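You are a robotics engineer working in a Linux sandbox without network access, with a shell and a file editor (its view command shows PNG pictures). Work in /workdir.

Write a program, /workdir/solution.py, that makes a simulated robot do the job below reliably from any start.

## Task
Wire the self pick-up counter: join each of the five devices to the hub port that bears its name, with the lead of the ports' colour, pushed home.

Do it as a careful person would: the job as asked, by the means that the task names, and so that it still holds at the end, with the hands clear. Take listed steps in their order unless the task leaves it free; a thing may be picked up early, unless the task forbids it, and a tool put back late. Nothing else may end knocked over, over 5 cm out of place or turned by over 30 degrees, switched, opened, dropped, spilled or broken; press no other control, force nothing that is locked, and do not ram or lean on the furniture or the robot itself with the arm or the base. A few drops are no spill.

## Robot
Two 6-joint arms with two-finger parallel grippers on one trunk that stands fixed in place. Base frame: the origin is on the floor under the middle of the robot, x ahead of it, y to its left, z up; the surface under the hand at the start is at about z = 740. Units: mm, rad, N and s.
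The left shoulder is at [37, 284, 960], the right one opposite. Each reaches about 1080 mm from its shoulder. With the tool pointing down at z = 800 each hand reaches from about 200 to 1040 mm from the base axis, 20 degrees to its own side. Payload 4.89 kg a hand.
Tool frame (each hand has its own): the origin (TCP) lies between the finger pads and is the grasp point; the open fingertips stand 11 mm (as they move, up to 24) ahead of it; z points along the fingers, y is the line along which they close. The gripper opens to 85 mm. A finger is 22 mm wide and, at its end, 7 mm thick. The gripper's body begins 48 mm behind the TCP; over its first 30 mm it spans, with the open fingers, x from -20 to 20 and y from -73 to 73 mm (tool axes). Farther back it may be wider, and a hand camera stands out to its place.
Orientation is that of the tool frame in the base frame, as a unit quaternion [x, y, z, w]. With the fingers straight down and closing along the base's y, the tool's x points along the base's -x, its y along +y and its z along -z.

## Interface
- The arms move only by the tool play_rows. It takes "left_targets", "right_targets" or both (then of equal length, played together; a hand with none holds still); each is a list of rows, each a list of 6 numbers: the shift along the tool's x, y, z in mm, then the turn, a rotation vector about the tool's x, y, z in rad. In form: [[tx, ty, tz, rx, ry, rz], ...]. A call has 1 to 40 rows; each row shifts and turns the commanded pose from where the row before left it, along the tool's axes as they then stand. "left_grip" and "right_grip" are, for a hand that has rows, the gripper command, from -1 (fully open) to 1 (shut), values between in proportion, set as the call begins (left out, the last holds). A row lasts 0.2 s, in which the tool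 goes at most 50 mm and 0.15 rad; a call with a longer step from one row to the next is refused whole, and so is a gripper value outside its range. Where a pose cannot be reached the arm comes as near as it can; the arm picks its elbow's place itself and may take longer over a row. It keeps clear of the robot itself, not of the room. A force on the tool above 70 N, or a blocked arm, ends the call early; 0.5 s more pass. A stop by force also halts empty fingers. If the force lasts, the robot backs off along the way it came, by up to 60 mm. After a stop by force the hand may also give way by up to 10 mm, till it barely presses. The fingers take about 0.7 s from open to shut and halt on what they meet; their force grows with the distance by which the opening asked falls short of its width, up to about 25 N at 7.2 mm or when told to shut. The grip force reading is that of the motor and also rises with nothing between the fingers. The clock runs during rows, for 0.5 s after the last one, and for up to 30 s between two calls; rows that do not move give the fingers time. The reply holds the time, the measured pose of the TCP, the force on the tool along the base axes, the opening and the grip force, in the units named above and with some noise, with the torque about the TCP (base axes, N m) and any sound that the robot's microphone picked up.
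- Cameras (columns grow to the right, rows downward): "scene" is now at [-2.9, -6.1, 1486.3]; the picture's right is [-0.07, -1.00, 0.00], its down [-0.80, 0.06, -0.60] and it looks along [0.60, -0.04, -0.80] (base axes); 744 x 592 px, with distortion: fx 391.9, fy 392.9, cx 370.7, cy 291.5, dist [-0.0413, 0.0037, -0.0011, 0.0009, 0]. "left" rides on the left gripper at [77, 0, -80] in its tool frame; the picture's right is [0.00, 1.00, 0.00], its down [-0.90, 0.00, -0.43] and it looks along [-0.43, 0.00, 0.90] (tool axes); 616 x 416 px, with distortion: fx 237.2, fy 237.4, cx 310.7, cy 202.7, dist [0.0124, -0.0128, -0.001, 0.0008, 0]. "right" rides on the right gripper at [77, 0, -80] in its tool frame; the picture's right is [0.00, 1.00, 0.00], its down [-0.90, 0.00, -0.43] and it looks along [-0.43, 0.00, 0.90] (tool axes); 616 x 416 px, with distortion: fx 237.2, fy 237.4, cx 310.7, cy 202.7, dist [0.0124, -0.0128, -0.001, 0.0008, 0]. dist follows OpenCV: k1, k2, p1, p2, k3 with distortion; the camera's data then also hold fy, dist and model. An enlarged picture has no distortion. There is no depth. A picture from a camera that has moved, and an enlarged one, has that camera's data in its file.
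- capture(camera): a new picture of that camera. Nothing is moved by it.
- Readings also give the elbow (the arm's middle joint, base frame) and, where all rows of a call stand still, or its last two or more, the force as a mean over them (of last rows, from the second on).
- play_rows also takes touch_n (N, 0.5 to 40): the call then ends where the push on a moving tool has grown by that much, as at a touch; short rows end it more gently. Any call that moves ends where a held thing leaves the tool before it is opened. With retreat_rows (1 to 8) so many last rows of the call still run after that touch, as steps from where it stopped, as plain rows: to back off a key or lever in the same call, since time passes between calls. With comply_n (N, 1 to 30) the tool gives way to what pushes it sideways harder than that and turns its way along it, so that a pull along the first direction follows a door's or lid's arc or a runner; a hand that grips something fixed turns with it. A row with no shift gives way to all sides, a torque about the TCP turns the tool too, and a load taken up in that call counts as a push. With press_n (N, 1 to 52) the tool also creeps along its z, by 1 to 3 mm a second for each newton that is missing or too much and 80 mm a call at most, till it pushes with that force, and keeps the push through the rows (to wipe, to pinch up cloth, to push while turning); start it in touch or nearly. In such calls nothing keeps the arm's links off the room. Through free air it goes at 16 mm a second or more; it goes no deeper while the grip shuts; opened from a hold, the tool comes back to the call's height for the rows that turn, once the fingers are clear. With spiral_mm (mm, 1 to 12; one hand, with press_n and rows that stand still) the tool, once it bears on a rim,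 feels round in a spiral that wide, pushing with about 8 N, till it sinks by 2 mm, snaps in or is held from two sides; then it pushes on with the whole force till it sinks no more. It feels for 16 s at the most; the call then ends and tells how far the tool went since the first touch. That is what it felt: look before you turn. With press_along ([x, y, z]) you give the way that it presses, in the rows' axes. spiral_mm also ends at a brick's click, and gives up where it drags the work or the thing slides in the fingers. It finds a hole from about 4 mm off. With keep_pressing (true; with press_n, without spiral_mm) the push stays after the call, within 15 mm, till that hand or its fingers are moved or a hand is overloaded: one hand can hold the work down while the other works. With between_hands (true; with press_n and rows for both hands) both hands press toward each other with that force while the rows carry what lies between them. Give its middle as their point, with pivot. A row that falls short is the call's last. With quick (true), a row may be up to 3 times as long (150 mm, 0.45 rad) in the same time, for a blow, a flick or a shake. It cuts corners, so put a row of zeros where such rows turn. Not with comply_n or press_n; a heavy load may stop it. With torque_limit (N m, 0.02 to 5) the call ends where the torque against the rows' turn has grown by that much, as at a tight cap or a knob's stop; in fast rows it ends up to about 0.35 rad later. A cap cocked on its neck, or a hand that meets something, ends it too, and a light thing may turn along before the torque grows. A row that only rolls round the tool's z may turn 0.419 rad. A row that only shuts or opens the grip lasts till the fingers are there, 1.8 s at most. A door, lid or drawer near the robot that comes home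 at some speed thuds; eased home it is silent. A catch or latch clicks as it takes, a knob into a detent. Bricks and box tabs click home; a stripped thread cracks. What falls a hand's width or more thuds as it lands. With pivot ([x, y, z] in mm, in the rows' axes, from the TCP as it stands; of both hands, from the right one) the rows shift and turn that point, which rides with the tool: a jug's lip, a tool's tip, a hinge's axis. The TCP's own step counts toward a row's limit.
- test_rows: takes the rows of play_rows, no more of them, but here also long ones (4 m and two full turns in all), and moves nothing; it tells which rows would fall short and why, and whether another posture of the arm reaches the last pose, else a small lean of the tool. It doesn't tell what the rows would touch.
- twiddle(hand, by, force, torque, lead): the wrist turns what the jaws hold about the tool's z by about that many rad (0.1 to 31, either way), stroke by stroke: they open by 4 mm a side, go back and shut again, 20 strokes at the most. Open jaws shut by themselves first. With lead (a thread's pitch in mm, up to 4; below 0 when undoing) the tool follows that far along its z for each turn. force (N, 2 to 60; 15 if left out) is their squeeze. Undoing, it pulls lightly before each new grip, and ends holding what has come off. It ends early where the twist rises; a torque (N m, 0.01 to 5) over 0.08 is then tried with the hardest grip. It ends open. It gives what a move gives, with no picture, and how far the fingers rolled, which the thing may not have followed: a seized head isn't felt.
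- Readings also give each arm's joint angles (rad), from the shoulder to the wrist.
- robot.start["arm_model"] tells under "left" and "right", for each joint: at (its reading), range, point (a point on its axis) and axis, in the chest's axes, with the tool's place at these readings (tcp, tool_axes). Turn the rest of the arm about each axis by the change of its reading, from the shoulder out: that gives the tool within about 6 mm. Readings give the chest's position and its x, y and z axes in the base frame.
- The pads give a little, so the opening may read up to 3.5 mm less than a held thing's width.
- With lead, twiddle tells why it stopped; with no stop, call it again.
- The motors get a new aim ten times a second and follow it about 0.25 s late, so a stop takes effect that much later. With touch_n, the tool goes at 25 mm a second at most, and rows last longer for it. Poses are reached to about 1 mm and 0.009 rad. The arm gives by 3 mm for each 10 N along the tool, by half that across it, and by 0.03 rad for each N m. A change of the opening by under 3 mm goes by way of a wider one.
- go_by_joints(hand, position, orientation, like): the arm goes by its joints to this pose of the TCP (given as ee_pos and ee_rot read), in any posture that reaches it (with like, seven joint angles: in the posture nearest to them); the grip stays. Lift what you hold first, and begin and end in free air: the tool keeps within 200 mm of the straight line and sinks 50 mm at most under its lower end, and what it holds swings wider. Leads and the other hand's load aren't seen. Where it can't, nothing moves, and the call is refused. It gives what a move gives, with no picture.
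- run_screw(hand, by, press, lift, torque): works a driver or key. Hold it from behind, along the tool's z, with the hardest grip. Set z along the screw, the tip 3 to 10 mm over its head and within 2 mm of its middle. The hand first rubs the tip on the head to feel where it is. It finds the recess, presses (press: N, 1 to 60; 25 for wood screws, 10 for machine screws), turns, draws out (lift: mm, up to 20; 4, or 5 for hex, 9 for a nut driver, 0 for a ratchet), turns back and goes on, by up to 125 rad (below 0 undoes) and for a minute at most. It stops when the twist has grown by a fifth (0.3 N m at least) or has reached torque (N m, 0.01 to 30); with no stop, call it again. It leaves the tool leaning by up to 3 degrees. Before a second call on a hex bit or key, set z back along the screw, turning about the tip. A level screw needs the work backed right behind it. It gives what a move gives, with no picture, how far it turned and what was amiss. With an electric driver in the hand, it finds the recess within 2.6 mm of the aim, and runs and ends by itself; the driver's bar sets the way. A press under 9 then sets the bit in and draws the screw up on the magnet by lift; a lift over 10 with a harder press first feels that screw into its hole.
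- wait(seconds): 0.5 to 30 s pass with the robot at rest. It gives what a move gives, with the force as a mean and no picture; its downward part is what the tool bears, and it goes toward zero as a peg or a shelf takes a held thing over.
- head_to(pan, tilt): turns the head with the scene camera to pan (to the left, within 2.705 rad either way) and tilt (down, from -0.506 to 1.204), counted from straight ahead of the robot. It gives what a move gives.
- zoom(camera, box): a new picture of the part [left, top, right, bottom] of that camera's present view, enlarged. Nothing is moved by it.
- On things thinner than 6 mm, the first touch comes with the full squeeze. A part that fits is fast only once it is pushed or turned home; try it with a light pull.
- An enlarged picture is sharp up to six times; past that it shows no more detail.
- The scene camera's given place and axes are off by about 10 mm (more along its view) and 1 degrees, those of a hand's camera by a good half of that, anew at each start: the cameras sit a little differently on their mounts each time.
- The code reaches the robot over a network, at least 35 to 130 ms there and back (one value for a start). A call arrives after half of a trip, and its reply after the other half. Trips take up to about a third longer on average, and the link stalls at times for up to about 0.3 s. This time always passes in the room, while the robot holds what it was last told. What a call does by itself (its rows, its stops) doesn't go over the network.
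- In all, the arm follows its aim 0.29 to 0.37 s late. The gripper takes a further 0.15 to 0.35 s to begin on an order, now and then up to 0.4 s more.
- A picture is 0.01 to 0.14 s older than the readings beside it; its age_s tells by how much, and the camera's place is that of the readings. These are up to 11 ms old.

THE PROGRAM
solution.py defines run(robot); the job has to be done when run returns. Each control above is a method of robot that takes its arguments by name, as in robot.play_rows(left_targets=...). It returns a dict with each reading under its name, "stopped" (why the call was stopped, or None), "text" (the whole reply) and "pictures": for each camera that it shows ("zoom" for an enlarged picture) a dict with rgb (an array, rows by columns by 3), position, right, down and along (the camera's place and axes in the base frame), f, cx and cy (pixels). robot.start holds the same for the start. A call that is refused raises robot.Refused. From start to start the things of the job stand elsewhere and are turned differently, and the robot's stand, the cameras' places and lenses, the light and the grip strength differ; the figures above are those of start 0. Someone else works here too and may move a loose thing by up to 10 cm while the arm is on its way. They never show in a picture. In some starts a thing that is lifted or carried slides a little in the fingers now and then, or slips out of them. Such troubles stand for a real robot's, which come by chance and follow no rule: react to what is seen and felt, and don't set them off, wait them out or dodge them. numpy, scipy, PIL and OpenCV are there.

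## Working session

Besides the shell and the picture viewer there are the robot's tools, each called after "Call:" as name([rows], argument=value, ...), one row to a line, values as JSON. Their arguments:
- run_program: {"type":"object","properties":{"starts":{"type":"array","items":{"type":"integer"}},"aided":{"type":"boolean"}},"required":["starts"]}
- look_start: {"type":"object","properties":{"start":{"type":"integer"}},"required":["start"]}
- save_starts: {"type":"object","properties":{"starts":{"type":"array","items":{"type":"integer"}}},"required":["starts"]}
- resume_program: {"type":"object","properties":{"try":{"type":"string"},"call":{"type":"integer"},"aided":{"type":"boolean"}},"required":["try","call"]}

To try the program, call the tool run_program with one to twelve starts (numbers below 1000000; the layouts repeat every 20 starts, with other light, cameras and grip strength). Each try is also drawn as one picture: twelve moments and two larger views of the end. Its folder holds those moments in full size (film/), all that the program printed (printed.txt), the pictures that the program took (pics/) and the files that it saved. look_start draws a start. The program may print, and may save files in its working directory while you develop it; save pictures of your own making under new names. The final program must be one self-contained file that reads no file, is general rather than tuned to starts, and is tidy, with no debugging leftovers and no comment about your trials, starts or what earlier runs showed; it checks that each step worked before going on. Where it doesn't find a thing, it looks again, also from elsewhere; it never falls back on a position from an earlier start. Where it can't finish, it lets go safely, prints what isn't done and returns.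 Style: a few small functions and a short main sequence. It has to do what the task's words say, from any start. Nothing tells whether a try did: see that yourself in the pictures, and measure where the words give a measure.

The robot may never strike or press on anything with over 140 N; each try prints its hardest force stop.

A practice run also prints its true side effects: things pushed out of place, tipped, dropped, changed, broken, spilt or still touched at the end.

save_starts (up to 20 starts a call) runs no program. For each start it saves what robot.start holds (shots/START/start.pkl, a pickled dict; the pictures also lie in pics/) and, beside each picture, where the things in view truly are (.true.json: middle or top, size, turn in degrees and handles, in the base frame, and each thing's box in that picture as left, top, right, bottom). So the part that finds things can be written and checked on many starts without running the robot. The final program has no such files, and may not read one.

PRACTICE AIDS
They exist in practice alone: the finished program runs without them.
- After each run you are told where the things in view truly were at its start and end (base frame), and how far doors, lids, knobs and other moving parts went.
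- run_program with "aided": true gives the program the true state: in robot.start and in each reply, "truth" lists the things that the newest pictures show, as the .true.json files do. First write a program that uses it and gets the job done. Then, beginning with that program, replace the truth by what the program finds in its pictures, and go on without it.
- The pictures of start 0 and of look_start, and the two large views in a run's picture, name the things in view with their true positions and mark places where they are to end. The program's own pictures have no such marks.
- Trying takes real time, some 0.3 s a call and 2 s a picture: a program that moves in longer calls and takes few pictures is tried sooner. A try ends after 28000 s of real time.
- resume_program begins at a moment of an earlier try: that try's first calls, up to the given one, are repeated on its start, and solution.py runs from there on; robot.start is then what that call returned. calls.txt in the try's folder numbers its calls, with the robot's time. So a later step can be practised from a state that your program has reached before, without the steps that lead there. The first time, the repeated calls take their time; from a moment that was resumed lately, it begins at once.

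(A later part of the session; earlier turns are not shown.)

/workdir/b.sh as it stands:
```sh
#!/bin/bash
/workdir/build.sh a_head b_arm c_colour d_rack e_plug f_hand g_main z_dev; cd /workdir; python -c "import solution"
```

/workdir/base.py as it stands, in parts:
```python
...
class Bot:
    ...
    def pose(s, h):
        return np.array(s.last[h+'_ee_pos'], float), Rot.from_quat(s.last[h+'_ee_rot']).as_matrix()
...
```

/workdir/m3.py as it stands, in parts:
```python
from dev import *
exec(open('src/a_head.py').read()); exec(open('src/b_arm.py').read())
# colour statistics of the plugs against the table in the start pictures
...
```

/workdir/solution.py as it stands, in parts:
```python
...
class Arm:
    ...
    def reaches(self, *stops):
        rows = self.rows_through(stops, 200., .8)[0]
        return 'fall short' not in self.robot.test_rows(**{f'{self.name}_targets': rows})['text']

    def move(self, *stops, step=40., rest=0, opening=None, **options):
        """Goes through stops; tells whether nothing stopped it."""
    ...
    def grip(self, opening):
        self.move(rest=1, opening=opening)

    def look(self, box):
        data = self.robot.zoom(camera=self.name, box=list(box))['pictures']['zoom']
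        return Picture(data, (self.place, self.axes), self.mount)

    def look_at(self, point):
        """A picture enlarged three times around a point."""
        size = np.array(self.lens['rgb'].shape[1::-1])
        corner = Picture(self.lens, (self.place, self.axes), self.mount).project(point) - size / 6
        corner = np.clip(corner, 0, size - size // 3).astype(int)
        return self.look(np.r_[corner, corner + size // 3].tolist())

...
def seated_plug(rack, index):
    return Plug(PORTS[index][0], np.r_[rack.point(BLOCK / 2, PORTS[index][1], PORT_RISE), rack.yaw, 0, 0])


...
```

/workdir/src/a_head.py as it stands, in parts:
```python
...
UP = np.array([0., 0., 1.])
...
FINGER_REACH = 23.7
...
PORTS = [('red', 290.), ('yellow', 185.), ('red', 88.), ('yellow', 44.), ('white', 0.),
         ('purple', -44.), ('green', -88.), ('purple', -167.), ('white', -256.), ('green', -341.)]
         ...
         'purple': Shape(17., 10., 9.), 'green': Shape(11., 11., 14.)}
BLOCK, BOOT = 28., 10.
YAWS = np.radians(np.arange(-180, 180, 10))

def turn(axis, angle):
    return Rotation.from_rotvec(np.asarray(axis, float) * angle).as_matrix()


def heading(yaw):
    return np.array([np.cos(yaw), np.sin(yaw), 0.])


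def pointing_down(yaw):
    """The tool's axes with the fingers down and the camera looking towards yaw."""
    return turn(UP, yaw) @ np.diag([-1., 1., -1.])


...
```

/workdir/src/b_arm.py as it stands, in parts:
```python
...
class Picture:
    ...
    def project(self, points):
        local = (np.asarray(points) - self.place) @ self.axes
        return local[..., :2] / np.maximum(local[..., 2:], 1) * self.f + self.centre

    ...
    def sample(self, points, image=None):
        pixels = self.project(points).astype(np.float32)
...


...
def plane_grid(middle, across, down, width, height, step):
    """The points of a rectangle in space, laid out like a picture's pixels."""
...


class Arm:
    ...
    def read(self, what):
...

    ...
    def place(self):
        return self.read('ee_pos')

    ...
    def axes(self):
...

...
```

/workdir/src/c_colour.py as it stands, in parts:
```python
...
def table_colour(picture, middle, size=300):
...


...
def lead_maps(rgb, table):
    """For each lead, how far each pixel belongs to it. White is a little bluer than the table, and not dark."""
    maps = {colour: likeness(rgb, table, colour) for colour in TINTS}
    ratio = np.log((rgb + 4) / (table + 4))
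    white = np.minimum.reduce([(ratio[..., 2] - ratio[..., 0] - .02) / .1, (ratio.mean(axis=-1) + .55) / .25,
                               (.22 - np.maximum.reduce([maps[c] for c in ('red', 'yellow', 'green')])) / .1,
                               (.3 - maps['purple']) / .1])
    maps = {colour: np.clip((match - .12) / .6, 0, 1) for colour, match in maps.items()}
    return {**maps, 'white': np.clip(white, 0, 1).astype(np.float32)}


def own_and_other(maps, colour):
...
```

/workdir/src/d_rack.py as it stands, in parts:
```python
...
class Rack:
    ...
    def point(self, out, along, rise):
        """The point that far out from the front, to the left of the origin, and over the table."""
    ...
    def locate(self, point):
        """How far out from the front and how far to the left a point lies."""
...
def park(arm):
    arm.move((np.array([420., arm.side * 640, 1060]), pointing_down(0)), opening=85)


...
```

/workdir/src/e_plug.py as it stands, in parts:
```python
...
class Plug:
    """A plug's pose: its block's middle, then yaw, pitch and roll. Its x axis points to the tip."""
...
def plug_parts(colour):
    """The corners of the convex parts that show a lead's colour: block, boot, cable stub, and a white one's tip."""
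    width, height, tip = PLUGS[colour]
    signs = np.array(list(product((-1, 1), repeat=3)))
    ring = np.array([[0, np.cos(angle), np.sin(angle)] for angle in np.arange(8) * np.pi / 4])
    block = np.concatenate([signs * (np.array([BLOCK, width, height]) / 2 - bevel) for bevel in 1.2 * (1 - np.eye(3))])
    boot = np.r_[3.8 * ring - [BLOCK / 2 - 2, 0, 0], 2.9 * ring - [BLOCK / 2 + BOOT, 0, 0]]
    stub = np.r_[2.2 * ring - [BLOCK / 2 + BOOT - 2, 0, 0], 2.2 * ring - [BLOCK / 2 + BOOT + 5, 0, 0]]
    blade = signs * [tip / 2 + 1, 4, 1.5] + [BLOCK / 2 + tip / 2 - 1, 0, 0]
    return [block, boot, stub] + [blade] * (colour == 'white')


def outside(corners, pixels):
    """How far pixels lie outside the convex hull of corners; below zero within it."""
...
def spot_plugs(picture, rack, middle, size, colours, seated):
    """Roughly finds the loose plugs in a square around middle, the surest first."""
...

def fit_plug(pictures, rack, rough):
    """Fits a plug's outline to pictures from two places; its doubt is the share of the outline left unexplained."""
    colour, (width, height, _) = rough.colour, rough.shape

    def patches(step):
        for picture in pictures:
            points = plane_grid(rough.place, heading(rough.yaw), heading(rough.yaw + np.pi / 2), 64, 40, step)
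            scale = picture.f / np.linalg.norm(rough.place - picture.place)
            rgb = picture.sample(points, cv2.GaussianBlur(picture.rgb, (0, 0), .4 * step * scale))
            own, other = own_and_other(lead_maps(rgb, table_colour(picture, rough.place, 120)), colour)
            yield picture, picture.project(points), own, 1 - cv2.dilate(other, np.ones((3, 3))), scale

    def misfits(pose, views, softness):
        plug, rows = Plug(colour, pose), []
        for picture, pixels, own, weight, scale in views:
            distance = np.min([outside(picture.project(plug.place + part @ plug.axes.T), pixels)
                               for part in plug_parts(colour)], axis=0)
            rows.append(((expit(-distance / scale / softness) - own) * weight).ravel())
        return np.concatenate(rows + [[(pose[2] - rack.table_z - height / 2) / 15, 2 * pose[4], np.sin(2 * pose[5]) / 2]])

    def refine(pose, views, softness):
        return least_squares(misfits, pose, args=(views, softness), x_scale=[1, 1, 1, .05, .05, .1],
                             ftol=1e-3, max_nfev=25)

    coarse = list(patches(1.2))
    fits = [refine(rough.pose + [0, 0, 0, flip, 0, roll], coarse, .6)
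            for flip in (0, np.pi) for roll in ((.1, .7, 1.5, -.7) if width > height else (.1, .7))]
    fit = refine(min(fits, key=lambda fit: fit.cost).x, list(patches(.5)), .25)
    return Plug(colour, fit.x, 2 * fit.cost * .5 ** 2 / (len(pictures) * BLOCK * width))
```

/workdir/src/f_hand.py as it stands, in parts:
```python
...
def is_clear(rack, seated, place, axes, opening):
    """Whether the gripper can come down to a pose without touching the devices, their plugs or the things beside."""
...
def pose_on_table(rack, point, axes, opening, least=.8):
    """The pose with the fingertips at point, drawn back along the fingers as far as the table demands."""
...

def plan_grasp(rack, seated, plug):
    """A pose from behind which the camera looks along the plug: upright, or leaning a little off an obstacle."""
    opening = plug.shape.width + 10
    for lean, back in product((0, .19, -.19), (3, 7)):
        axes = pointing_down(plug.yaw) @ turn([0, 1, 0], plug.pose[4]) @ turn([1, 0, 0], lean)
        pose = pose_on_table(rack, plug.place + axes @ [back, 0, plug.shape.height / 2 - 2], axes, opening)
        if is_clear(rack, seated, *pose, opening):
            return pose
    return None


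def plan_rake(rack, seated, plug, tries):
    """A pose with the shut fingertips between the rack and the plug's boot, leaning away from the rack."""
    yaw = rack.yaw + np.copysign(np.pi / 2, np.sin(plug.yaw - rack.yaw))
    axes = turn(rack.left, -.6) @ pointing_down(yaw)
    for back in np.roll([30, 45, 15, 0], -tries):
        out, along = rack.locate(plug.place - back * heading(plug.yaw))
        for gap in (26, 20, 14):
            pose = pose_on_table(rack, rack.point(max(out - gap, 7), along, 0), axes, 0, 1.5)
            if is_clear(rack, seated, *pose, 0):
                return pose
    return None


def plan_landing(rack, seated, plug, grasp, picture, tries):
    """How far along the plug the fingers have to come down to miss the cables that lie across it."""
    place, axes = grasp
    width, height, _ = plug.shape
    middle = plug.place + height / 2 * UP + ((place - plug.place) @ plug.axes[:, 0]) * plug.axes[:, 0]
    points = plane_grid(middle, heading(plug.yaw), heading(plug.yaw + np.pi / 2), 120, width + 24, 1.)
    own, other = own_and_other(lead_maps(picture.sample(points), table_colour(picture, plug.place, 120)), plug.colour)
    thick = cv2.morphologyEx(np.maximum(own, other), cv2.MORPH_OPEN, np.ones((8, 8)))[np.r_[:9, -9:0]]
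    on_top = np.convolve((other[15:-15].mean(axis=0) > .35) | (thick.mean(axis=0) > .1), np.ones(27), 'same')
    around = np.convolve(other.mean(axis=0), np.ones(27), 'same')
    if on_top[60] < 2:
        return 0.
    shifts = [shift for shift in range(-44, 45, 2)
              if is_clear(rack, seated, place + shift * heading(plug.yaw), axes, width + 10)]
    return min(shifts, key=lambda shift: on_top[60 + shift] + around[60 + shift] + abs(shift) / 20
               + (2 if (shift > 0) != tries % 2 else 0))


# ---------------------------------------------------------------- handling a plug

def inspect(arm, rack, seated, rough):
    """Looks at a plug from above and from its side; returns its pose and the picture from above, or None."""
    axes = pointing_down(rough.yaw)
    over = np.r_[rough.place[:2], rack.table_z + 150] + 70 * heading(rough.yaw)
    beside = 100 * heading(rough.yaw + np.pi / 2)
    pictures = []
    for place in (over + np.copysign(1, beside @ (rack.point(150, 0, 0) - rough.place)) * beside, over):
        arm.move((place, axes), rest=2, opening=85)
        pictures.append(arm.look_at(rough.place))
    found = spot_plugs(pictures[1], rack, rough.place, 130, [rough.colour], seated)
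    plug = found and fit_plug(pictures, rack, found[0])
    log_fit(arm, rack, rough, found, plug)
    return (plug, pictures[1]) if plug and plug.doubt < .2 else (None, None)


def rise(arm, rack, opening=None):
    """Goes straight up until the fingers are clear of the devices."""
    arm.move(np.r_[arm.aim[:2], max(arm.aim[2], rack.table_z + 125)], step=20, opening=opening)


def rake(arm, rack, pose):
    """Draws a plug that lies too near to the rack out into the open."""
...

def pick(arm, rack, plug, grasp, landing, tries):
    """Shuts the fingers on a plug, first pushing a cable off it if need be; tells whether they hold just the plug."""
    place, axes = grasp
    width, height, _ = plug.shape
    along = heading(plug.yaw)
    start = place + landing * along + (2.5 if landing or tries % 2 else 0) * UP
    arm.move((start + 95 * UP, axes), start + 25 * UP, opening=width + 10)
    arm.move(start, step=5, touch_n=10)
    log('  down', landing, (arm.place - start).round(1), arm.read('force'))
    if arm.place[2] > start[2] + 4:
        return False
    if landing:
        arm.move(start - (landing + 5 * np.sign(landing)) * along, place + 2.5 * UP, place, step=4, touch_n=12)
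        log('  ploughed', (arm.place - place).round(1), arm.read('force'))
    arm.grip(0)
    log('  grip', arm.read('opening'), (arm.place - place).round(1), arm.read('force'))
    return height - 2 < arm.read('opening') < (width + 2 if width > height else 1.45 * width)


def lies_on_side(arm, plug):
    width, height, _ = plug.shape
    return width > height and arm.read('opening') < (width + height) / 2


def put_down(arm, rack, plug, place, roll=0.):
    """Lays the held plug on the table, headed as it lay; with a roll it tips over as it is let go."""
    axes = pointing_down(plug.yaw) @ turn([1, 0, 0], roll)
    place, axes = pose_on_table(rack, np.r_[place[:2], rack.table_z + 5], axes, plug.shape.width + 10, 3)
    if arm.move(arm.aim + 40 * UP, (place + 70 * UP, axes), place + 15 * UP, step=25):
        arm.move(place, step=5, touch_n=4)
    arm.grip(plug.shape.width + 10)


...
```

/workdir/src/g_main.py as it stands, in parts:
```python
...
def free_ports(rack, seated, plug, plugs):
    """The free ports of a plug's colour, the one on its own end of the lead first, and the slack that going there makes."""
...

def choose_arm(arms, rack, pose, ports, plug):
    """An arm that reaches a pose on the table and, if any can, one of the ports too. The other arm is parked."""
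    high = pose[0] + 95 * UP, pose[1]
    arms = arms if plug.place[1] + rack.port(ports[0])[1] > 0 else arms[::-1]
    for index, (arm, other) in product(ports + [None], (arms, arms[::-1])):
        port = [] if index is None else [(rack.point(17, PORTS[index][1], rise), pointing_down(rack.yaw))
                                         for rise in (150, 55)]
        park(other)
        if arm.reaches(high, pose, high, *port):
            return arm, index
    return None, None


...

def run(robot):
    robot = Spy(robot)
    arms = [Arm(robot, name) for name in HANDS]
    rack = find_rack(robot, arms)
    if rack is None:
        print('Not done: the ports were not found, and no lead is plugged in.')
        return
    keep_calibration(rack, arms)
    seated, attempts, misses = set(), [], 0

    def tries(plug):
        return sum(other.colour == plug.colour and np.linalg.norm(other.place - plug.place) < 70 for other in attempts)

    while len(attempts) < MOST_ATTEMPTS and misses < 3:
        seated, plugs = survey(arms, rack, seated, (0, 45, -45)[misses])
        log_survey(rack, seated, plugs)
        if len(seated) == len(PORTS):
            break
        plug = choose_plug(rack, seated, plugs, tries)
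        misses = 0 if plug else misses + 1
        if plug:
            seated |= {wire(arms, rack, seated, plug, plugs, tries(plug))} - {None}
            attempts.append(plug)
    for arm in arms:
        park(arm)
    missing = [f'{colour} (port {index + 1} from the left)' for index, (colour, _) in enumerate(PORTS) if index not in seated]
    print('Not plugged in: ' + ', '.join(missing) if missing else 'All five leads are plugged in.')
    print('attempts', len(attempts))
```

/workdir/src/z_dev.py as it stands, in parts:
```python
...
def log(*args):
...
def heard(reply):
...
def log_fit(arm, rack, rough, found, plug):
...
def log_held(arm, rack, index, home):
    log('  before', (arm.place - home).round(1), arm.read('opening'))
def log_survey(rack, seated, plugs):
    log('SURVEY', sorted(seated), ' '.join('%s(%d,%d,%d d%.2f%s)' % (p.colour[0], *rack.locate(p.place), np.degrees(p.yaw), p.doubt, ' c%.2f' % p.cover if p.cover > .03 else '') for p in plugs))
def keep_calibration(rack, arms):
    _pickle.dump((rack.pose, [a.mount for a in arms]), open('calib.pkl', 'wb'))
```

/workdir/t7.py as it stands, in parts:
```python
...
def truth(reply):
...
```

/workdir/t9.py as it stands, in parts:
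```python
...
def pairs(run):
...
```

View /workdir/tmp/a.png

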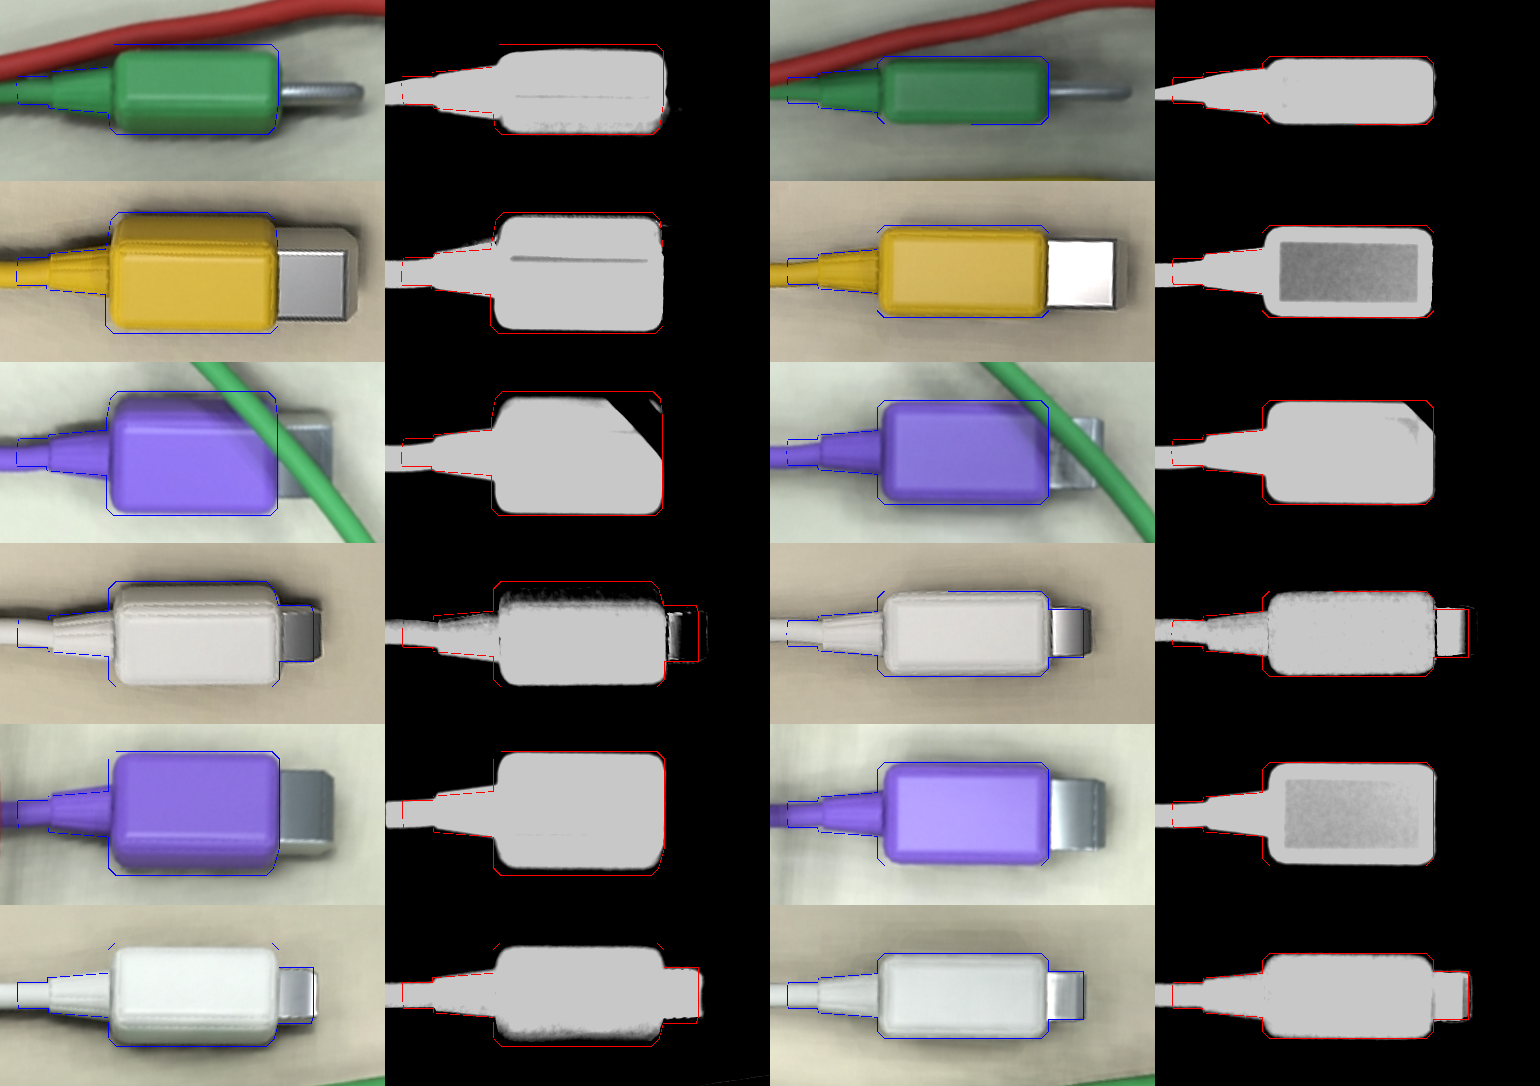

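```bash
cd /workdir && python - <<'E'
s=open('src/e_plug.py').read()
s=s.replace("""    block = np.concatenate([signs * (np.array([BLOCK, width, height]) / 2 - bevel) for bevel in 1.2 * (1 - np.eye(3))])
""","""    block = np.concatenate([signs * (np.array([BLOCK, width, height]) / 2 - ROUNDING * (1 - way / np.linalg.norm(way)))
                            for way in (signs[1:] + 1) / 2])
""")
a=s.index("def fit_plug")
s=s[:a]+'''def fit_plug(pictures, rack, rough):
    """Fits a plug's outline to pictures from two places; its doubt is the share of the outline that stays empty."""
    colour, (width, height, _) = rough.colour, rough.shape

    def patches(step):
        for picture in pictures:
            points = plane_grid(rough.place, heading(rough.yaw), heading(rough.yaw + np.pi / 2), 64, 40, step)
            scale = picture.f / np.linalg.norm(rough.place - picture.place)
            rgb = picture.sample(points, cv2.GaussianBlur(picture.rgb, (0, 0), .4 * step * scale))
            own, other = own_and_other(lead_maps(rgb, table_colour(picture, rough.place, 120)), colour)
            yield picture, picture.project(points), own, 1 - cv2.dilate(other, np.ones((3, 3))), scale

    def misfits(pose, views, softness):
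        plug, rows = Plug(colour, pose), []
        parts = [plug.place + part @ plug.axes.T for part in plug_parts(colour)]
        if colour == 'white':  # its lower sides take on the table's tint
            parts[0][:, 2] = np.maximum(parts[0][:, 2], parts[0][:, 2].max() - WHITE_TOP)
        for picture, pixels, own, weight, scale in views:
            distance = np.min([outside(picture.project(part), pixels) for part in parts], axis=0)
            rows.append(((expit(-distance / scale / softness) - own) * weight).ravel())
        return np.concatenate(rows + [[(pose[2] - rack.table_z - height / 2) / 6, 3 * pose[4], np.sin(pose[5])]])

    def refine(pose, views, softness):
        return least_squares(misfits, pose, args=(views, softness), x_scale=[1, 1, 1, .05, .05, .1],
                             ftol=1e-3, max_nfev=25)

    coarse = list(patches(1.2))
    fits = [refine(rough.pose + [0, 0, 0, flip, 0, roll], coarse, .45) for flip in (0, np.pi) for roll in (.1, 1.4)]
    fit = refine(min(fits, key=lambda fit: fit.cost).x, list(patches(.5)), .25)
    return Plug(colour, fit.x, np.sum(np.maximum(fit.fun[:-3], 0) ** 2) * .5 ** 2 / (len(pictures) * BLOCK * width))


'''
open('src/e_plug.py','w').write(s)
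s=open('src/a_head.py').read()
s=s.replace("BLOCK, BOOT = 28., 10.\n","BLOCK, BOOT, ROUNDING, WHITE_TOP = 28., 10., 2.8, 5.\n")
open('src/a_head.py','w').write(s)
s=open('src/c_colour.py').read()
s=s.replace("""    maps = {colour: np.clip((match - .12) / .6, 0, 1) for colour, match in maps.items()}
""","""    lit = np.clip((ratio.max(axis=-1) + 1.4) / .3, 0, 1)
    maps = {colour: np.clip((match - .12) / .42, 0, 1) * lit for colour, match in maps.items()}
""")
open('src/c_colour.py','w').write(s)
E
cat > t12.py <<'E'
from t9 import *
import t3,t7
res={}
for a in sys.argv[2:]:
    k,v=a.split('='); setattr(t7,k,float(v))
for run in sys.argv[1].split(','):
  for rack,j,P,r,box in pairs(run):
    T=sorted(truth(r),key=lambda t:np.linalg.norm(t[1][:2]-P[1].place[:2]))
    if not T: continue
    T=T[0]; f=spot_plugs(P[1],rack,T[1],130,[T[0]],[])
    if not f: print(run,j,'none'); continue
    q=fit_plug(P,rack,f[0]); dy=(q.yaw-T[2]+np.pi)%(2*np.pi)-np.pi; c=T[1]; tilt=T[3]['tilt']
    if abs(dy)>2: c=np.array(T[3]['centre'])*2-c; dy=dy-np.sign(dy)*np.pi
    z=sum(T[3]['foot_top_z'])/2
    e=(q.place-c)@turn(UP,q.yaw); e[2]=q.place[2]-z
    roll=np.degrees(q.pose[5]); roll=(roll+90)%180-90 if q.shape.width>q.shape.height else (roll+45)%90-45
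    row=[*e,np.degrees(dy),np.degrees(q.pose[4]),roll,f[0].doubt,q.doubt]
    res.setdefault(q.colour,[]).append(row)
    if abs(e).max()>1.5 or abs(roll)>20 or q.doubt>.06 or abs(row[4])>5: print(run,j,q.colour,np.round(row,2),tilt,T[3]['foot_top_z'])
for c,v in res.items(): print(c,len(v),np.median(v,axis=0).round(2),np.std(v,axis=0).round(2))
E
(python t12.py 010_start0,010_start10 > tmp/o1 & python t12.py 010_start0,010_start10 ROUNDING=2.2 WHITE_TOP=4 > tmp/o2; wait; cat tmp/o1; echo; cat tmp/o2)
```

```text
010_start0 302 white [-1.58  0.42  0.06  0.72  3.09 60.33  0.21  0.08] 90 [740.0, 750.0]
010_start10 117 yellow [-0.61 -0.02  0.04  0.05  0.03 60.16  0.02  0.01] 90 [740.0, 759.0]
010_start10 127 yellow [-0.37 -0.37  0.7   0.02  0.22 59.99  0.05  0.01] 90 [740.0, 759.0]
010_start10 197 yellow [-0.13 -0.15  2.02 -1.05 -5.34 -8.03  0.11  0.01] 90 [740.0, 753.0]
010_start10 245 white [-0.57  0.22 -0.17  0.24  0.43 56.57  0.19  0.04] 90 [740.0, 750.0]
010_start10 311 yellow [-0.05  0.21 -0.05 -0.92 -4.29 63.96  0.12  0.01] 90 [740.0, 753.0]
010_start10 333 yellow [-0.21 -0.25  1.14 -0.93 -4.55 63.8   0.13  0.01] 90 [740.0, 753.0]
green 4 [-0.21  0.34 -0.33  0.38 -0.43 -1.99  0.06  0.01] [0.13 0.28 0.42 0.31 0.99 2.56 0.05 0.  ]
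red 7 [-0.37  0.14  0.01  0.45 -0.13  0.45  0.02  0.01] [0.5  0.45 0.67 0.56 0.66 1.13 0.03 0.01]
yellow 12 [-0.18 -0.06  0.43 -0.65 -0.11 -0.66  0.08  0.01] [ 0.28  0.31  0.73  0.44  2.23 30.71  0.05  0.  ]
purple 4 [-0.4   0.09  0.58 -0.82 -0.64  5.88  0.05  0.  ] [0.46 0.54 0.53 0.17 0.5  3.68 0.02 0.  ]
white 4 [-0.48  0.24 -0.06  0.41 -0.03 28.09  0.13  0.03] [ 0.71  0.16  0.46  0.43  1.48 30.67  0.08  0.02]

010_start0 103 yellow [ -0.29   0.41  -0.15  -0.78   0.33 -82.96   0.     0.01] 90 [740.0, 753.0]
010_start0 302 white [-1.65  0.41 -1.19  0.53  5.23 64.55  0.21  0.08] 90 [740.0, 750.0]
010_start10 157 purple [-0.72  1.15  1.55 -0.72 -0.82 16.6   0.08  0.01] 90 [740.0, 750.0]
010_start10 197 yellow [-0.29 -0.17  2.58 -1.18 -6.99 -6.95  0.11  0.02] 90 [740.0, 753.0]
010_start10 311 yellow [-0.13  0.23  0.22 -1.14 -5.71 -7.09  0.12  0.01] 90 [740.0, 753.0]
010_start10 333 yellow [-0.29 -0.13  0.94 -0.07 -2.34 72.12  0.13  0.01] 90 [740.0, 753.0]
010_start10 367 yellow [-0.34 -0.25  1.9  -1.07 -6.11 -7.02  0.11  0.02] 90 [740.0, 753.0]
green 4 [-0.29  0.39 -0.61  0.68  0.27  1.26  0.06  0.01] [0.14 0.25 0.37 0.19 0.94 0.86 0.04 0.01]
red 7 [-0.42  0.03 -0.39  0.91  0.8   3.18  0.02  0.02] [0.49 0.44 0.67 0.74 0.58 3.33 0.04 0.01]
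yellow 12 [-0.29  0.15  0.01 -0.25  1.    1.93  0.08  0.01] [ 0.28  0.26  1.01  0.66  3.18 32.08  0.06  0.  ]
purple 4 [-0.47  0.14  0.6  -0.67 -0.73  4.13  0.05  0.01] [0.46 0.52 0.59 0.15 0.84 5.62 0.02 0.  ]
white 4 [-0.51  0.26 -0.65  0.47  0.95  0.34  0.13  0.04] [ 0.74  0.16  0.57  0.39  1.97 28.24  0.08  0.02]
```

```bash
cd /workdir && python - <<'E'
s=open('src/f_hand.py').read()
a=s.index("def plan_grasp"); b=s.index("def plan_rake")
s=s[:a]+'''def plan_grasp(rack, seated, plug, tilt):
    """A grasp with the camera behind the plug, tilted back as asked, and leaning a little off an obstacle if need be."""
    opening = plug.shape.width + 10
    for lean, back in product((0, .19, -.19), (3, 7)):
        axes = pointing_down(plug.yaw, tilt - plug.pose[4]) @ turn([1, 0, 0], lean)
        tips = plug.place - back * plug.axes[:, 0] + (plug.shape.height / 2 - 2) * axes[:, 2]
        pose = pose_on_table(rack, tips, axes, opening)
        if is_clear(rack, seated, *pose, opening):
            return pose
    return None


'''+s[b:]
a=s.index("def plan_landing"); b=s.index("def rise(")
s=s[:a]+'''def plan_landing(rack, seated, plug, grasp, picture, tries):
    """How far along the plug the fingers come down to miss what lies across it, and how far they stay up
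    so as not to catch a cable that lies beside it."""
    place, axes = grasp
    width, height, _ = plug.shape
    along = heading(plug.yaw)
    points = plane_grid(plug.place + 3 * UP - 3 * along, along, heading(plug.yaw + np.pi / 2), 120, width + 32, 1.)
    own, other = own_and_other(lead_maps(picture.sample(points), table_colour(picture, plug.place, 120)), plug.colour)
    anything, sides = np.maximum(own, other), np.r_[:14, -14:0]
    thick = cv2.morphologyEx(anything, cv2.MORPH_OPEN, np.ones((8, 8)))[sides].mean(axis=0)
    across, beside = other[19:-19].mean(axis=0) > .35, anything[sides[5:-5]].mean(axis=0)
    clutter = np.convolve(across + beside + 5 * thick, np.ones(27), 'same')
    shifts = [shift for shift in range(-44, 45, 2)
              if is_clear(rack, seated, place + shift * along, axes, width + 10)]
    landing = min(shifts, key=lambda shift: clutter[60 + shift] + abs(shift) / 12 + tries * np.sin(shift / 9 + 2 * tries))
    tips = (place + FINGER_REACH * axes[:, 2])[2] - rack.table_z
    crowded = landing or beside[47:74].max() > .08
    return landing, max(0, 5.3 - tips) if crowded else 0


# ---------------------------------------------------------------- handling a plug

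def inspect(arm, rack, seated, rough, tilt):
    """Looks at a plug from its side and from above; returns its pose and the picture from above, or None."""
    axes = pointing_down(rough.yaw, tilt)
    over = rough.place + axes @ [-70, 0, -143]
    beside = 100 * np.copysign(1, axes[:, 1] @ (rack.point(150, 0, 0) - rough.place)) * axes[:, 1]
    pictures = []
    for place in (over + beside, over):
        arm.move((place, axes), rest=2, opening=85)
        pictures.append(arm.look_at(rough.place))
    found = spot_plugs(pictures[1], rack, rough.place, 130, [rough.colour], seated)
    plug = found and fit_plug(pictures, rack, found[0])
    log_fit(arm, rack, rough, found, plug)
    return (plug, pictures[1]) if plug and plug.doubt < .16 else (None, None)


'''+s[b:]
a=s.index("def pick("); b=s.index("def lies_on_side")
s=s[:a]+'''def pick(arm, plug, grasp, landing, shallow):
    """Takes a plug, first pushing aside what lies across it. Returns its place and direction in the tool frame,
    or None if the fingers hold anything other than just the plug."""
    place, axes = grasp[0] + shallow * UP, grasp[1]
    width, height, _ = plug.shape
    along = heading(plug.yaw)
    start = place + landing * along
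    arm.move((start + 95 * UP, axes), opening=width + 10)
    arm.move(start + 22 * UP, step=20)
    arm.move(start, step=5, touch_n=10)
    log('  down', landing, round(shallow, 1), (arm.place - start).round(1), arm.read('force').round())
    if arm.place[2] > start[2] + 4:
        return None
    if landing:
        arm.move(place - 5 * np.sign(landing) * along, place, step=4, touch_n=12)
        log('  ploughed', (arm.place - place).round(1), arm.read('force'))
    arm.grip(0)
    hold = (plug.place - arm.place) @ arm.axes * [1, 0, 1], plug.axes[:, 0] @ arm.axes
    first = arm.read('opening')
    arm.move(arm.aim + 14 * UP, step=7)
    log('  grip', first, arm.read('opening'))
    if height - 1.5 < arm.read('opening') < width + .95:
        return hold
    arm.move(place + 2 * UP, step=7)
    return None


'''+s[b:]
a=s.index("def put_down")
s=s[:a]+'''def put_down(arm, rack, axes, place, opening):
    """Lowers the held plug onto the table and lets go."""
    place, axes = pose_on_table(rack, np.r_[place[:2], rack.table_z + 5], axes, opening, 3)
    if arm.move(arm.aim + 30 * UP, (place + 70 * UP, axes), place + 15 * UP, step=25):
        arm.move(place, step=5, touch_n=4)
    arm.grip(opening)


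def plug_in(arm, rack, plug, hold, index, height):
    """Carries the held plug in an arc to a port and pushes it home; tells whether it snapped in."""
    offset, direction = hold
    axes = pointing_down(rack.yaw, np.arctan2(direction[2], -direction[0]))
    home = seated_plug(rack, index).place - axes @ offset
    before = home - (plug.shape.tip + 5) * rack.inward
    behind = before - 12 * rack.inward
    apex = np.r_[(arm.aim + behind)[:2] / 2, rack.table_z + height + FINGER_REACH]
    apex -= max(0, 85 - rack.locate(apex)[0]) * rack.inward
    if not (arm.move(arm.aim + 40 * UP, (apex, axes), behind + 60 * UP, step=25) and arm.move(behind, step=12)
            and arm.move(before, step=4, rest=1)):
        return False
    log_held(arm, rack, index, home)
    arm.move(home + 12 * rack.inward, step=1.2, touch_n=26)
    log('  push', (arm.place - home).round(1), arm.read('force'), heard(arm.reply))
    if not arm.heard('snap') and arm.read('opening') > 5:
        arm.move(arm.aim - 2 * rack.inward, step=2)
        arm.move(rest=3, press_n=28, press_along=(rack.inward @ axes).tolist(), spiral_mm=6)
        log('  spiral', (arm.place - home).round(1), arm.read('force'), heard(arm.reply))
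    if arm.heard('snap'):
        return True
    arm.move(behind, step=4)
    return False


'''
open('src/f_hand.py','w').write(s)

s=open('src/g_main.py').read()
a=s.index("def choose_arm"); b=s.index("def run(")
s=s[:a]+'''def choose_approach(arms, rack, seated, plug, ports, tries):
    """An arm and a tilt that reach a plug and, if any can, one of the ports too. The other arm is parked."""
    arms = arms if plug.place[1] + rack.port(ports[0])[1] > 0 else arms[::-1]
    for index, tilt, (arm, other) in product(ports + [None], (0, .3, .55), (arms, arms[::-1])):
        pose = plan_grasp(rack, seated, plug, tilt) or plan_rake(rack, seated, plug, tries)
        if pose:
            high = pose[0] + 95 * UP, pose[1]
            port = [] if index is None else [(rack.point(17, PORTS[index][1], rise), pointing_down(rack.yaw, tilt))
                                             for rise in (150, 55)]
            park(other)
            if arm.reaches(high, pose, high, *port):
                return arm, tilt, index
    return None, None, None


def wire(arms, rack, seated, rough, plugs, tries):
    """Tries to put one loose plug into its port; returns the port if it snapped in."""
    ports, slack = free_ports(rack, seated, rough, plugs)
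    arm, tilt, index = choose_approach(arms, rack, seated, rough, ports, tries)
    log('PLUG', rough.colour, np.round(rack.locate(rough.place)), 'tries', tries, 'slack', round(slack), arm and arm.name, index, tilt or '')
    if arm is None:
        return None
    plug, picture = inspect(arm, rack, seated, rough, tilt)
    if plug and plan_grasp(rack, seated, plug, tilt) is None:
        pose = plan_rake(rack, seated, plug, tries)
        if pose:
            rake(arm, rack, pose)
            moved = Plug(plug.colour, plug.pose - np.r_[45 * rack.inward, 0, 0, 0])
            plug, picture = inspect(arm, rack, seated, moved, tilt)
    grasp = plug and plan_grasp(rack, seated, plug, tilt)
    if not grasp:
        return None
    hold = pick(arm, plug, grasp, *plan_landing(rack, seated, plug, grasp, picture, tries))
    (out, along), axes, opening = rack.locate(plug.place), pointing_down(plug.yaw, tilt), plug.shape.width + 9
    home = False
    if hold and lies_on_side(arm, plug):
        put_down(arm, rack, axes @ turn([1, 0, 0], 1.05 * (-1) ** tries), rack.point(max(out, 130), along, 0), opening)
    elif hold and index is None:
        put_down(arm, rack, axes, rack.point(130, .7 * along, 0), opening)
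    elif hold:
        home = plug_in(arm, rack, plug, hold, index, np.clip(50 + .6 * slack, 100, 200))
        if not home and arm.read('opening') > 5:
            put_down(arm, rack, axes, rack.point(max(out, 100), along, 0), opening)
    arm.grip(max(arm.read('opening') + 4, opening))
    rise(arm, rack)
    return index if home else None


'''+s[b:]
open('src/g_main.py','w').write(s)

s=open('src/a_head.py').read()
s=s.replace('''def pointing_down(yaw):
    """The tool's axes with the fingers down and the camera looking towards yaw."""
    return turn(UP, yaw) @ np.diag([-1., 1., -1.])
''','''def pointing_down(yaw, tilt=0.):
    """The tool's axes with the fingers down and the camera looking towards yaw, the wrist leaning back by tilt."""
    return turn(UP, yaw) @ np.diag([-1., 1., -1.]) @ turn([0, 1, 0], -tilt)
''')
open('src/a_head.py','w').write(s)
s=open('src/d_rack.py').read()
s=s.replace('''    arm.move((np.array([420., arm.side * 640, 1060]), pointing_down(0)), opening=85)
''','''    place = np.array([420., arm.side * 640, 1060])
    if np.linalg.norm(arm.place - place) > 20:
        arm.move((place, pointing_down(0)), opening=85)
''')
open('src/d_rack.py','w').write(s)
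s=open('src/z_dev.py').read()
s=s.replace("""arm.read('opening'))
def log_survey""","""arm.read('opening'))
    if DEBUG_PICS: arm.look((234, 205, 388, 309))
DEBUG_PICS = True
def log_survey""")
open('src/z_dev.py','w').write(s)
E
./b.sh; python -c "
from solution import *
print(pointing_down(0,.3).round(2))"
```

```text
[[-0.96  0.    0.3 ]
 [ 0.    1.    0.  ]
 [-0.3   0.   -0.96]]
```

Call:
run_program(starts=[10,16,7], aided=true)

```text
start 10: the program ran to its end; ended at 560 s after 344 calls; force stops 0; side effects: counter white lead a on the floor; counter white lead b on the floor; picture: runs/011_start10/film.png
truly, at the start (base frame, mm): red lead middle [400.0, 19.0, 743.0]; red plug middle [396.0, 271.0, 746.0], turned 1.0 degrees; red plug middle [405.0, -233.0, 746.0], turned -179.0 degrees; purple lead middle [348.0, -133.0, 742.0]; purple plug middle [370.0, 98.0, 745.0], turned -5.0 degrees; purple plug middle [327.0, -363.0, 745.0], turned 175.0 degrees; yellow lead middle [419.0, -96.0, 743.0]; yellow plug middle [429.0, 147.0, 746.0], turned -3.0 degrees; yellow plug middle [408.0, -339.0, 746.0], turned 178.0 degrees; green lead middle [263.0, -38.0, 742.0]; green plug middle [267.0, 227.0, 745.0], turned -1.0 degrees; green plug middle [259.0, -301.0, 745.0], turned 179.0 degrees; white lead middle [251.0, 42.0, 742.0]; white plug middle [258.0, 302.0, 745.0], turned -1.0 degrees; white plug middle [246.0, -218.0, 745.0], turned 179.0 degrees
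truly, at the end (base frame, mm): red lead middle [362.0, 115.0, 755.0]; red plug middle [462.0, 265.0, 775.0], turned -90.0 degrees; red plug middle [462.0, 63.0, 775.0], turned -90.0 degrees; purple lead middle [361.0, -86.0, 757.0]; purple plug middle [461.0, -69.0, 775.0], turned -90.0 degrees; purple plug middle [462.0, -192.0, 775.0], turned -90.0 degrees; yellow lead middle [339.0, 73.0, 758.0]; yellow plug middle [463.0, 160.0, 775.0], turned -90.0 degrees; yellow plug middle [463.0, 19.0, 775.0], turned -90.0 degrees; green lead middle [262.0, -171.0, 748.0]; green plug middle [464.0, -113.0, 775.0], turned -90.0 degrees; green plug middle [279.0, -340.0, 745.0], turned -133.0 degrees; battery middle [361.0, -621.0, 767.0], turned -90.0 degrees; battery middle [361.0, -673.0, 767.0], turned -90.0 degrees; battery middle [361.0, -569.0, 767.0], turned -90.0 degrees; battery middle [361.0, -517.0, 767.0], turned -90.0 degrees
Not plugged in: white (port 5 from the left), white (port 9 from the left), green (port 10 from the left)
attempts 14

start 16: the program ran to its end; ended at 532 s after 284 calls; force stops 0; side effects: none; picture: runs/011_start16/film.png
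truly, at the start (base frame, mm): red lead middle [374.0, 109.0, 743.0]; red plug middle [349.0, 359.0, 746.0], turned 6.0 degrees; red plug middle [399.0, -142.0, 746.0], turned -174.0 degrees; purple lead middle [417.0, -89.0, 742.0]; purple plug middle [435.0, 142.0, 745.0], turned -4.0 degrees; purple plug middle [399.0, -319.0, 745.0], turned 176.0 degrees; yellow lead middle [337.0, -29.0, 744.0]; yellow plug middle [344.0, 210.0, 746.0], turned -5.0 degrees; yellow plug middle [309.0, -261.0, 746.0], turned 154.0 degrees; green lead middle [312.0, -115.0, 742.0]; green plug middle [363.0, 143.0, 745.0], turned -10.0 degrees; green plug middle [251.0, -371.0, 745.0], turned 165.0 degrees; white lead middle [238.0, 52.0, 742.0]; white plug middle [248.0, 312.0, 745.0], turned -2.0 degrees; white plug middle [229.0, -208.0, 745.0], turned 178.0 degrees; battery middle [361.0, -467.0, 767.0], turned -90.0 degrees
truly, at the end (base frame, mm): red lead middle [391.0, 141.0, 760.0]; red plug middle [462.0, 314.0, 775.0], turned -88.0 degrees; red plug middle [462.0, 113.0, 775.0], turned -89.0 degrees; purple lead middle [384.0, -51.0, 753.0]; purple plug middle [461.0, -19.0, 775.0], turned -90.0 degrees; purple plug middle [461.0, -142.0, 775.0], turned -90.0 degrees; yellow lead middle [392.0, 65.0, 762.0]; yellow plug middle [463.0, 210.0, 775.0], turned -89.0 degrees; yellow plug middle [463.0, 69.0, 775.0], turned -90.0 degrees; green lead middle [392.0, -119.0, 761.0]; green plug middle [464.0, -63.0, 775.0], turned -91.0 degrees; green plug middle [464.0, -315.0, 775.0], turned -92.0 degrees; white lead middle [338.0, -105.0, 756.0]; white plug middle [460.0, 25.0, 775.0], turned -90.0 degrees; white plug middle [460.0, -231.0, 775.0], turned -90.0 degrees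; battery middle [361.0, -623.0, 767.0], turned -90.0 degrees
All five leads are plugged in.
attempts 11

start 7: the program ran to its end; ended at 595 s after 301 calls; force stops 1, the hardest at 70 N; side effects: none; picture: runs/011_start7/film.png
truly, at the start (base frame, mm): red lead middle [406.0, 174.0, 743.0]; red plug middle [398.0, 425.0, 746.0], turned 1.0 degrees; red plug middle [410.0, -78.0, 746.0], turned -179.0 degrees; purple lead middle [384.0, -8.0, 742.0]; purple plug middle [375.0, 223.0, 745.0], turned 2.0 degrees; purple plug middle [394.0, -239.0, 745.0], turned -178.0 degrees; yellow lead middle [324.0, 163.0, 743.0]; yellow plug middle [341.0, 405.0, 746.0], turned -4.0 degrees; yellow plug middle [306.0, -80.0, 746.0], turned 176.0 degrees; green lead middle [342.0, -37.0, 743.0]; green plug middle [404.0, 217.0, 746.0], turned -23.0 degrees; green plug middle [331.0, -298.0, 745.0], turned -180.0 degrees; white lead middle [234.0, 161.0, 742.0]; white plug middle [245.0, -99.0, 745.0], turned -178.0 degrees; battery middle [361.0, -367.0, 767.0], turned -90.0 degrees; battery middle [361.0, -419.0, 767.0], turned -90.0 degrees
truly, at the end (base frame, mm): red lead middle [404.0, 233.0, 765.0]; red plug middle [462.0, 415.0, 775.0], turned -89.0 degrees; red plug middle [459.0, 213.0, 774.0], turned -89.0 degrees; purple lead middle [352.0, 46.0, 754.0]; purple plug middle [461.0, 82.0, 775.0], turned -94.0 degrees; purple plug middle [461.0, -42.0, 775.0], turned -90.0 degrees; yellow lead middle [336.0, 244.0, 757.0]; yellow plug middle [463.0, 310.0, 775.0], turned -90.0 degrees; yellow plug middle [463.0, 169.0, 775.0], turned -90.0 degrees; green lead middle [386.0, -28.0, 754.0]; green plug middle [463.0, 38.0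, 775.0], turned -92.0 degrees; green plug middle [464.0, -216.0, 775.0], turned -90.0 degrees; white lead middle [338.0, -5.0, 755.0]; white plug middle [460.0, 125.0, 774.0], turned -90.0 degrees; white plug middle [460.0, -131.0, 775.0], turned -90.0 degrees; battery middle [361.0, -523.0, 767.0], turned -90.0 degrees
All five leads are plugged in.
attempts 12
```

```bash
cd /workdir && cat > lg.py <<'E'
import sys,re,glob
# condensed view of a run's log: smooth attempts in one word, the others in full
full='-a' in sys.argv
for pat in [a for a in sys.argv[1:] if a!='-a']:
  for f in sorted(glob.glob(f'/workdir/runs/{pat}*/log.txt')):
    print('\n==',f.split('/')[-2],end=' '); blocks=[]; last=''
    for l in open(f):
        l=l.rstrip(); n,t=l.split('] ',1); t=re.sub(r'\s+',' ',t).strip().replace('[ ','[').replace(' ]',']')
        if t.startswith('rack'): print(t[t.index('good'):],end=' '); continue
        if t.startswith('SURVEY'): last=t; continue
        if t.startswith('before') or t.startswith('STOP') and 'it sank and bears' in t: continue
        t=t.replace("['heard: snap']",'SNAP').replace('doubt ','d').replace(' tries ',' t').replace(' slack ',' s')
        t=re.sub(r'; the commanded pose.*','',t)
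        if t.startswith('PLUG'): blocks.append([n+'] '+t[5:]]); continue
        if t.startswith(('push','spiral','raked','ploughed')): t=re.sub(r'\] \[[^\]]*\]',']',t,count=1)
        if not blocks: blocks.append(['pre'])
        blocks[-1].append(t)
    for b in blocks:
        s=' | '.join(b); words=[t.split()[0] for t in b[1:]]
        if not full and 'SNAP' in s and set(words)<={'fit','down','grip','push','rake','raked','ploughed'}:
            h=b[0].split(); print(h[0]+h[1][0]+('R' if 'rake' in words else '')+('P' if 'ploughed' in words else '')+('T' if h[-1].startswith('0.') else ''),end=' ')
        else: print('\n'+s)
    if '0, 1, 2, 3, 4, 5, 6, 7, 8, 9' not in last: print('\n'+last)
E
python lg.py 011
```

```text
== 011_start10 good 15 32 [0.21 0.46 0.78] [31]y [53]yP [76]r [98]r [120]p [142]p 
[167] green [216. -276.] t0 s0 right 9 0.3 | fit [216.8 -274.1] z5.6 ypr [-90. -1. 3.] d0.01/0.012 | err [0.2 0.2 0.5] yaw 1 tilt 90 [740.0, 751.0] | down 0 0 [-0.8 0.7 -0.5] [-1. 1. 1.] | grip 11.3 11.3 | push [0.8 5.2 -3.1] [] | spiral [3.3 -23.9 -1.3] [] | play_rows ['heard: thud, thud']

[198] green [206. 112.] t0 s116 right 6 | fit [206.1 111.2] z4.8 ypr [106. 0. -2.] d0.15/0.006 | err [0.1 -0.2 -0.3] yaw 0 tilt 90 [740.0, 751.0] | down 8 4.0 [-0.3 0.6 0.9] [0. 1. 1.] | ploughed [-0.2 0.1 -0.1] | grip 5.2 4.2

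[235] green [204. -301.] t1 s0 None None
[241]gP 
[276] green [198. -313.] t2 s0 None None

[294] green [198. -313.] t3 s0 None None

[312] green [198. -313.] t4 s0 None None

[330] green [198. -313.] t5 s0 None None

SURVEY [0, 1, 2, 3, 5, 6, 7] g(198,-313,-40 d0.06)

== 011_start16 good 17 37 [0.27 0.51 0.82] [31]pRP [62]p [84]yP 
[107] yellow [159. -225.] t0 s0 right 3 | fit [160. -225.5] z7.0 ypr [-91. -0. 2.] d0.02/0.005 | err [0.1 0. 1.1] yaw 0 tilt 90 [740.0, 753.0] | down -16 2.8 [-0.3 0.6 0.] [-0. 0. -0.] | ploughed [-0.3 -1.4 1.] | grip 15.2 15.2 | STOP stopped in row 7 (right hand): the held thing left the tool
[126]r [148]r [170]gP [196]gT [218]y [240]w [262]w 
== 011_start7 good 17 38 [0.19 0.38 0.7] [31]r [53]r 
[75] green [82. 95.] t0 s155 left 6 | fit [82.8 94.] z7.6 ypr [78. 1. -5.] d0.21/0.040 | err [-0.3 -0.1 1.2] yaw 0 tilt 88 [739.0, 752.0] | down 38 1.2 [1.8 1.1 -1.7] [-0. 0. -0.] | ploughed [1.5 -0.7 -1.4] | grip 11.1 11.1 | play_rows ['heard: pop'] | push [5.7 0.2 0.] SNAP | seated 0 0.0
[98]rP [121]g 
[143] purple [111. 70.] t0 s104 left 5 | fit [110.5 69.] z5.4 ypr [90. -1. 5.] d0.01/0.003 | err [0.3 0.2 0.] yaw 0 tilt 90 [740.0, 750.0] | down -14 2.9 [-1.4 0.2 -1.6] [-0. 0. 1.] | ploughed [-0.6 -1. -0.] | grip 17.1 17.1 | play_rows ['heard: pop'] | push [2.1 0. -0.6] SNAP | seated 0 0.0
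[166]r [188]p [210]y [232]y [254]w 
[279] white [255. 155.] t0 s0 left 4 0.3 | fit [254.4 155.4] z6.2 ypr [99. 0. 2.] d0.16/0.060 | err [-0.7 -0.2 0.8] yaw 0 tilt 90 [740.0, 750.0] | down 0 0 [0.5 -0.6 -0.1] [0. 0. 2.] | STOP stopped in row 1 (left hand): the force on the tool passed its limit at 70 N (the readings are from after the stop) | grip 14.1 14.1 | push [4.2 0.2 -0.7] SNAP
```

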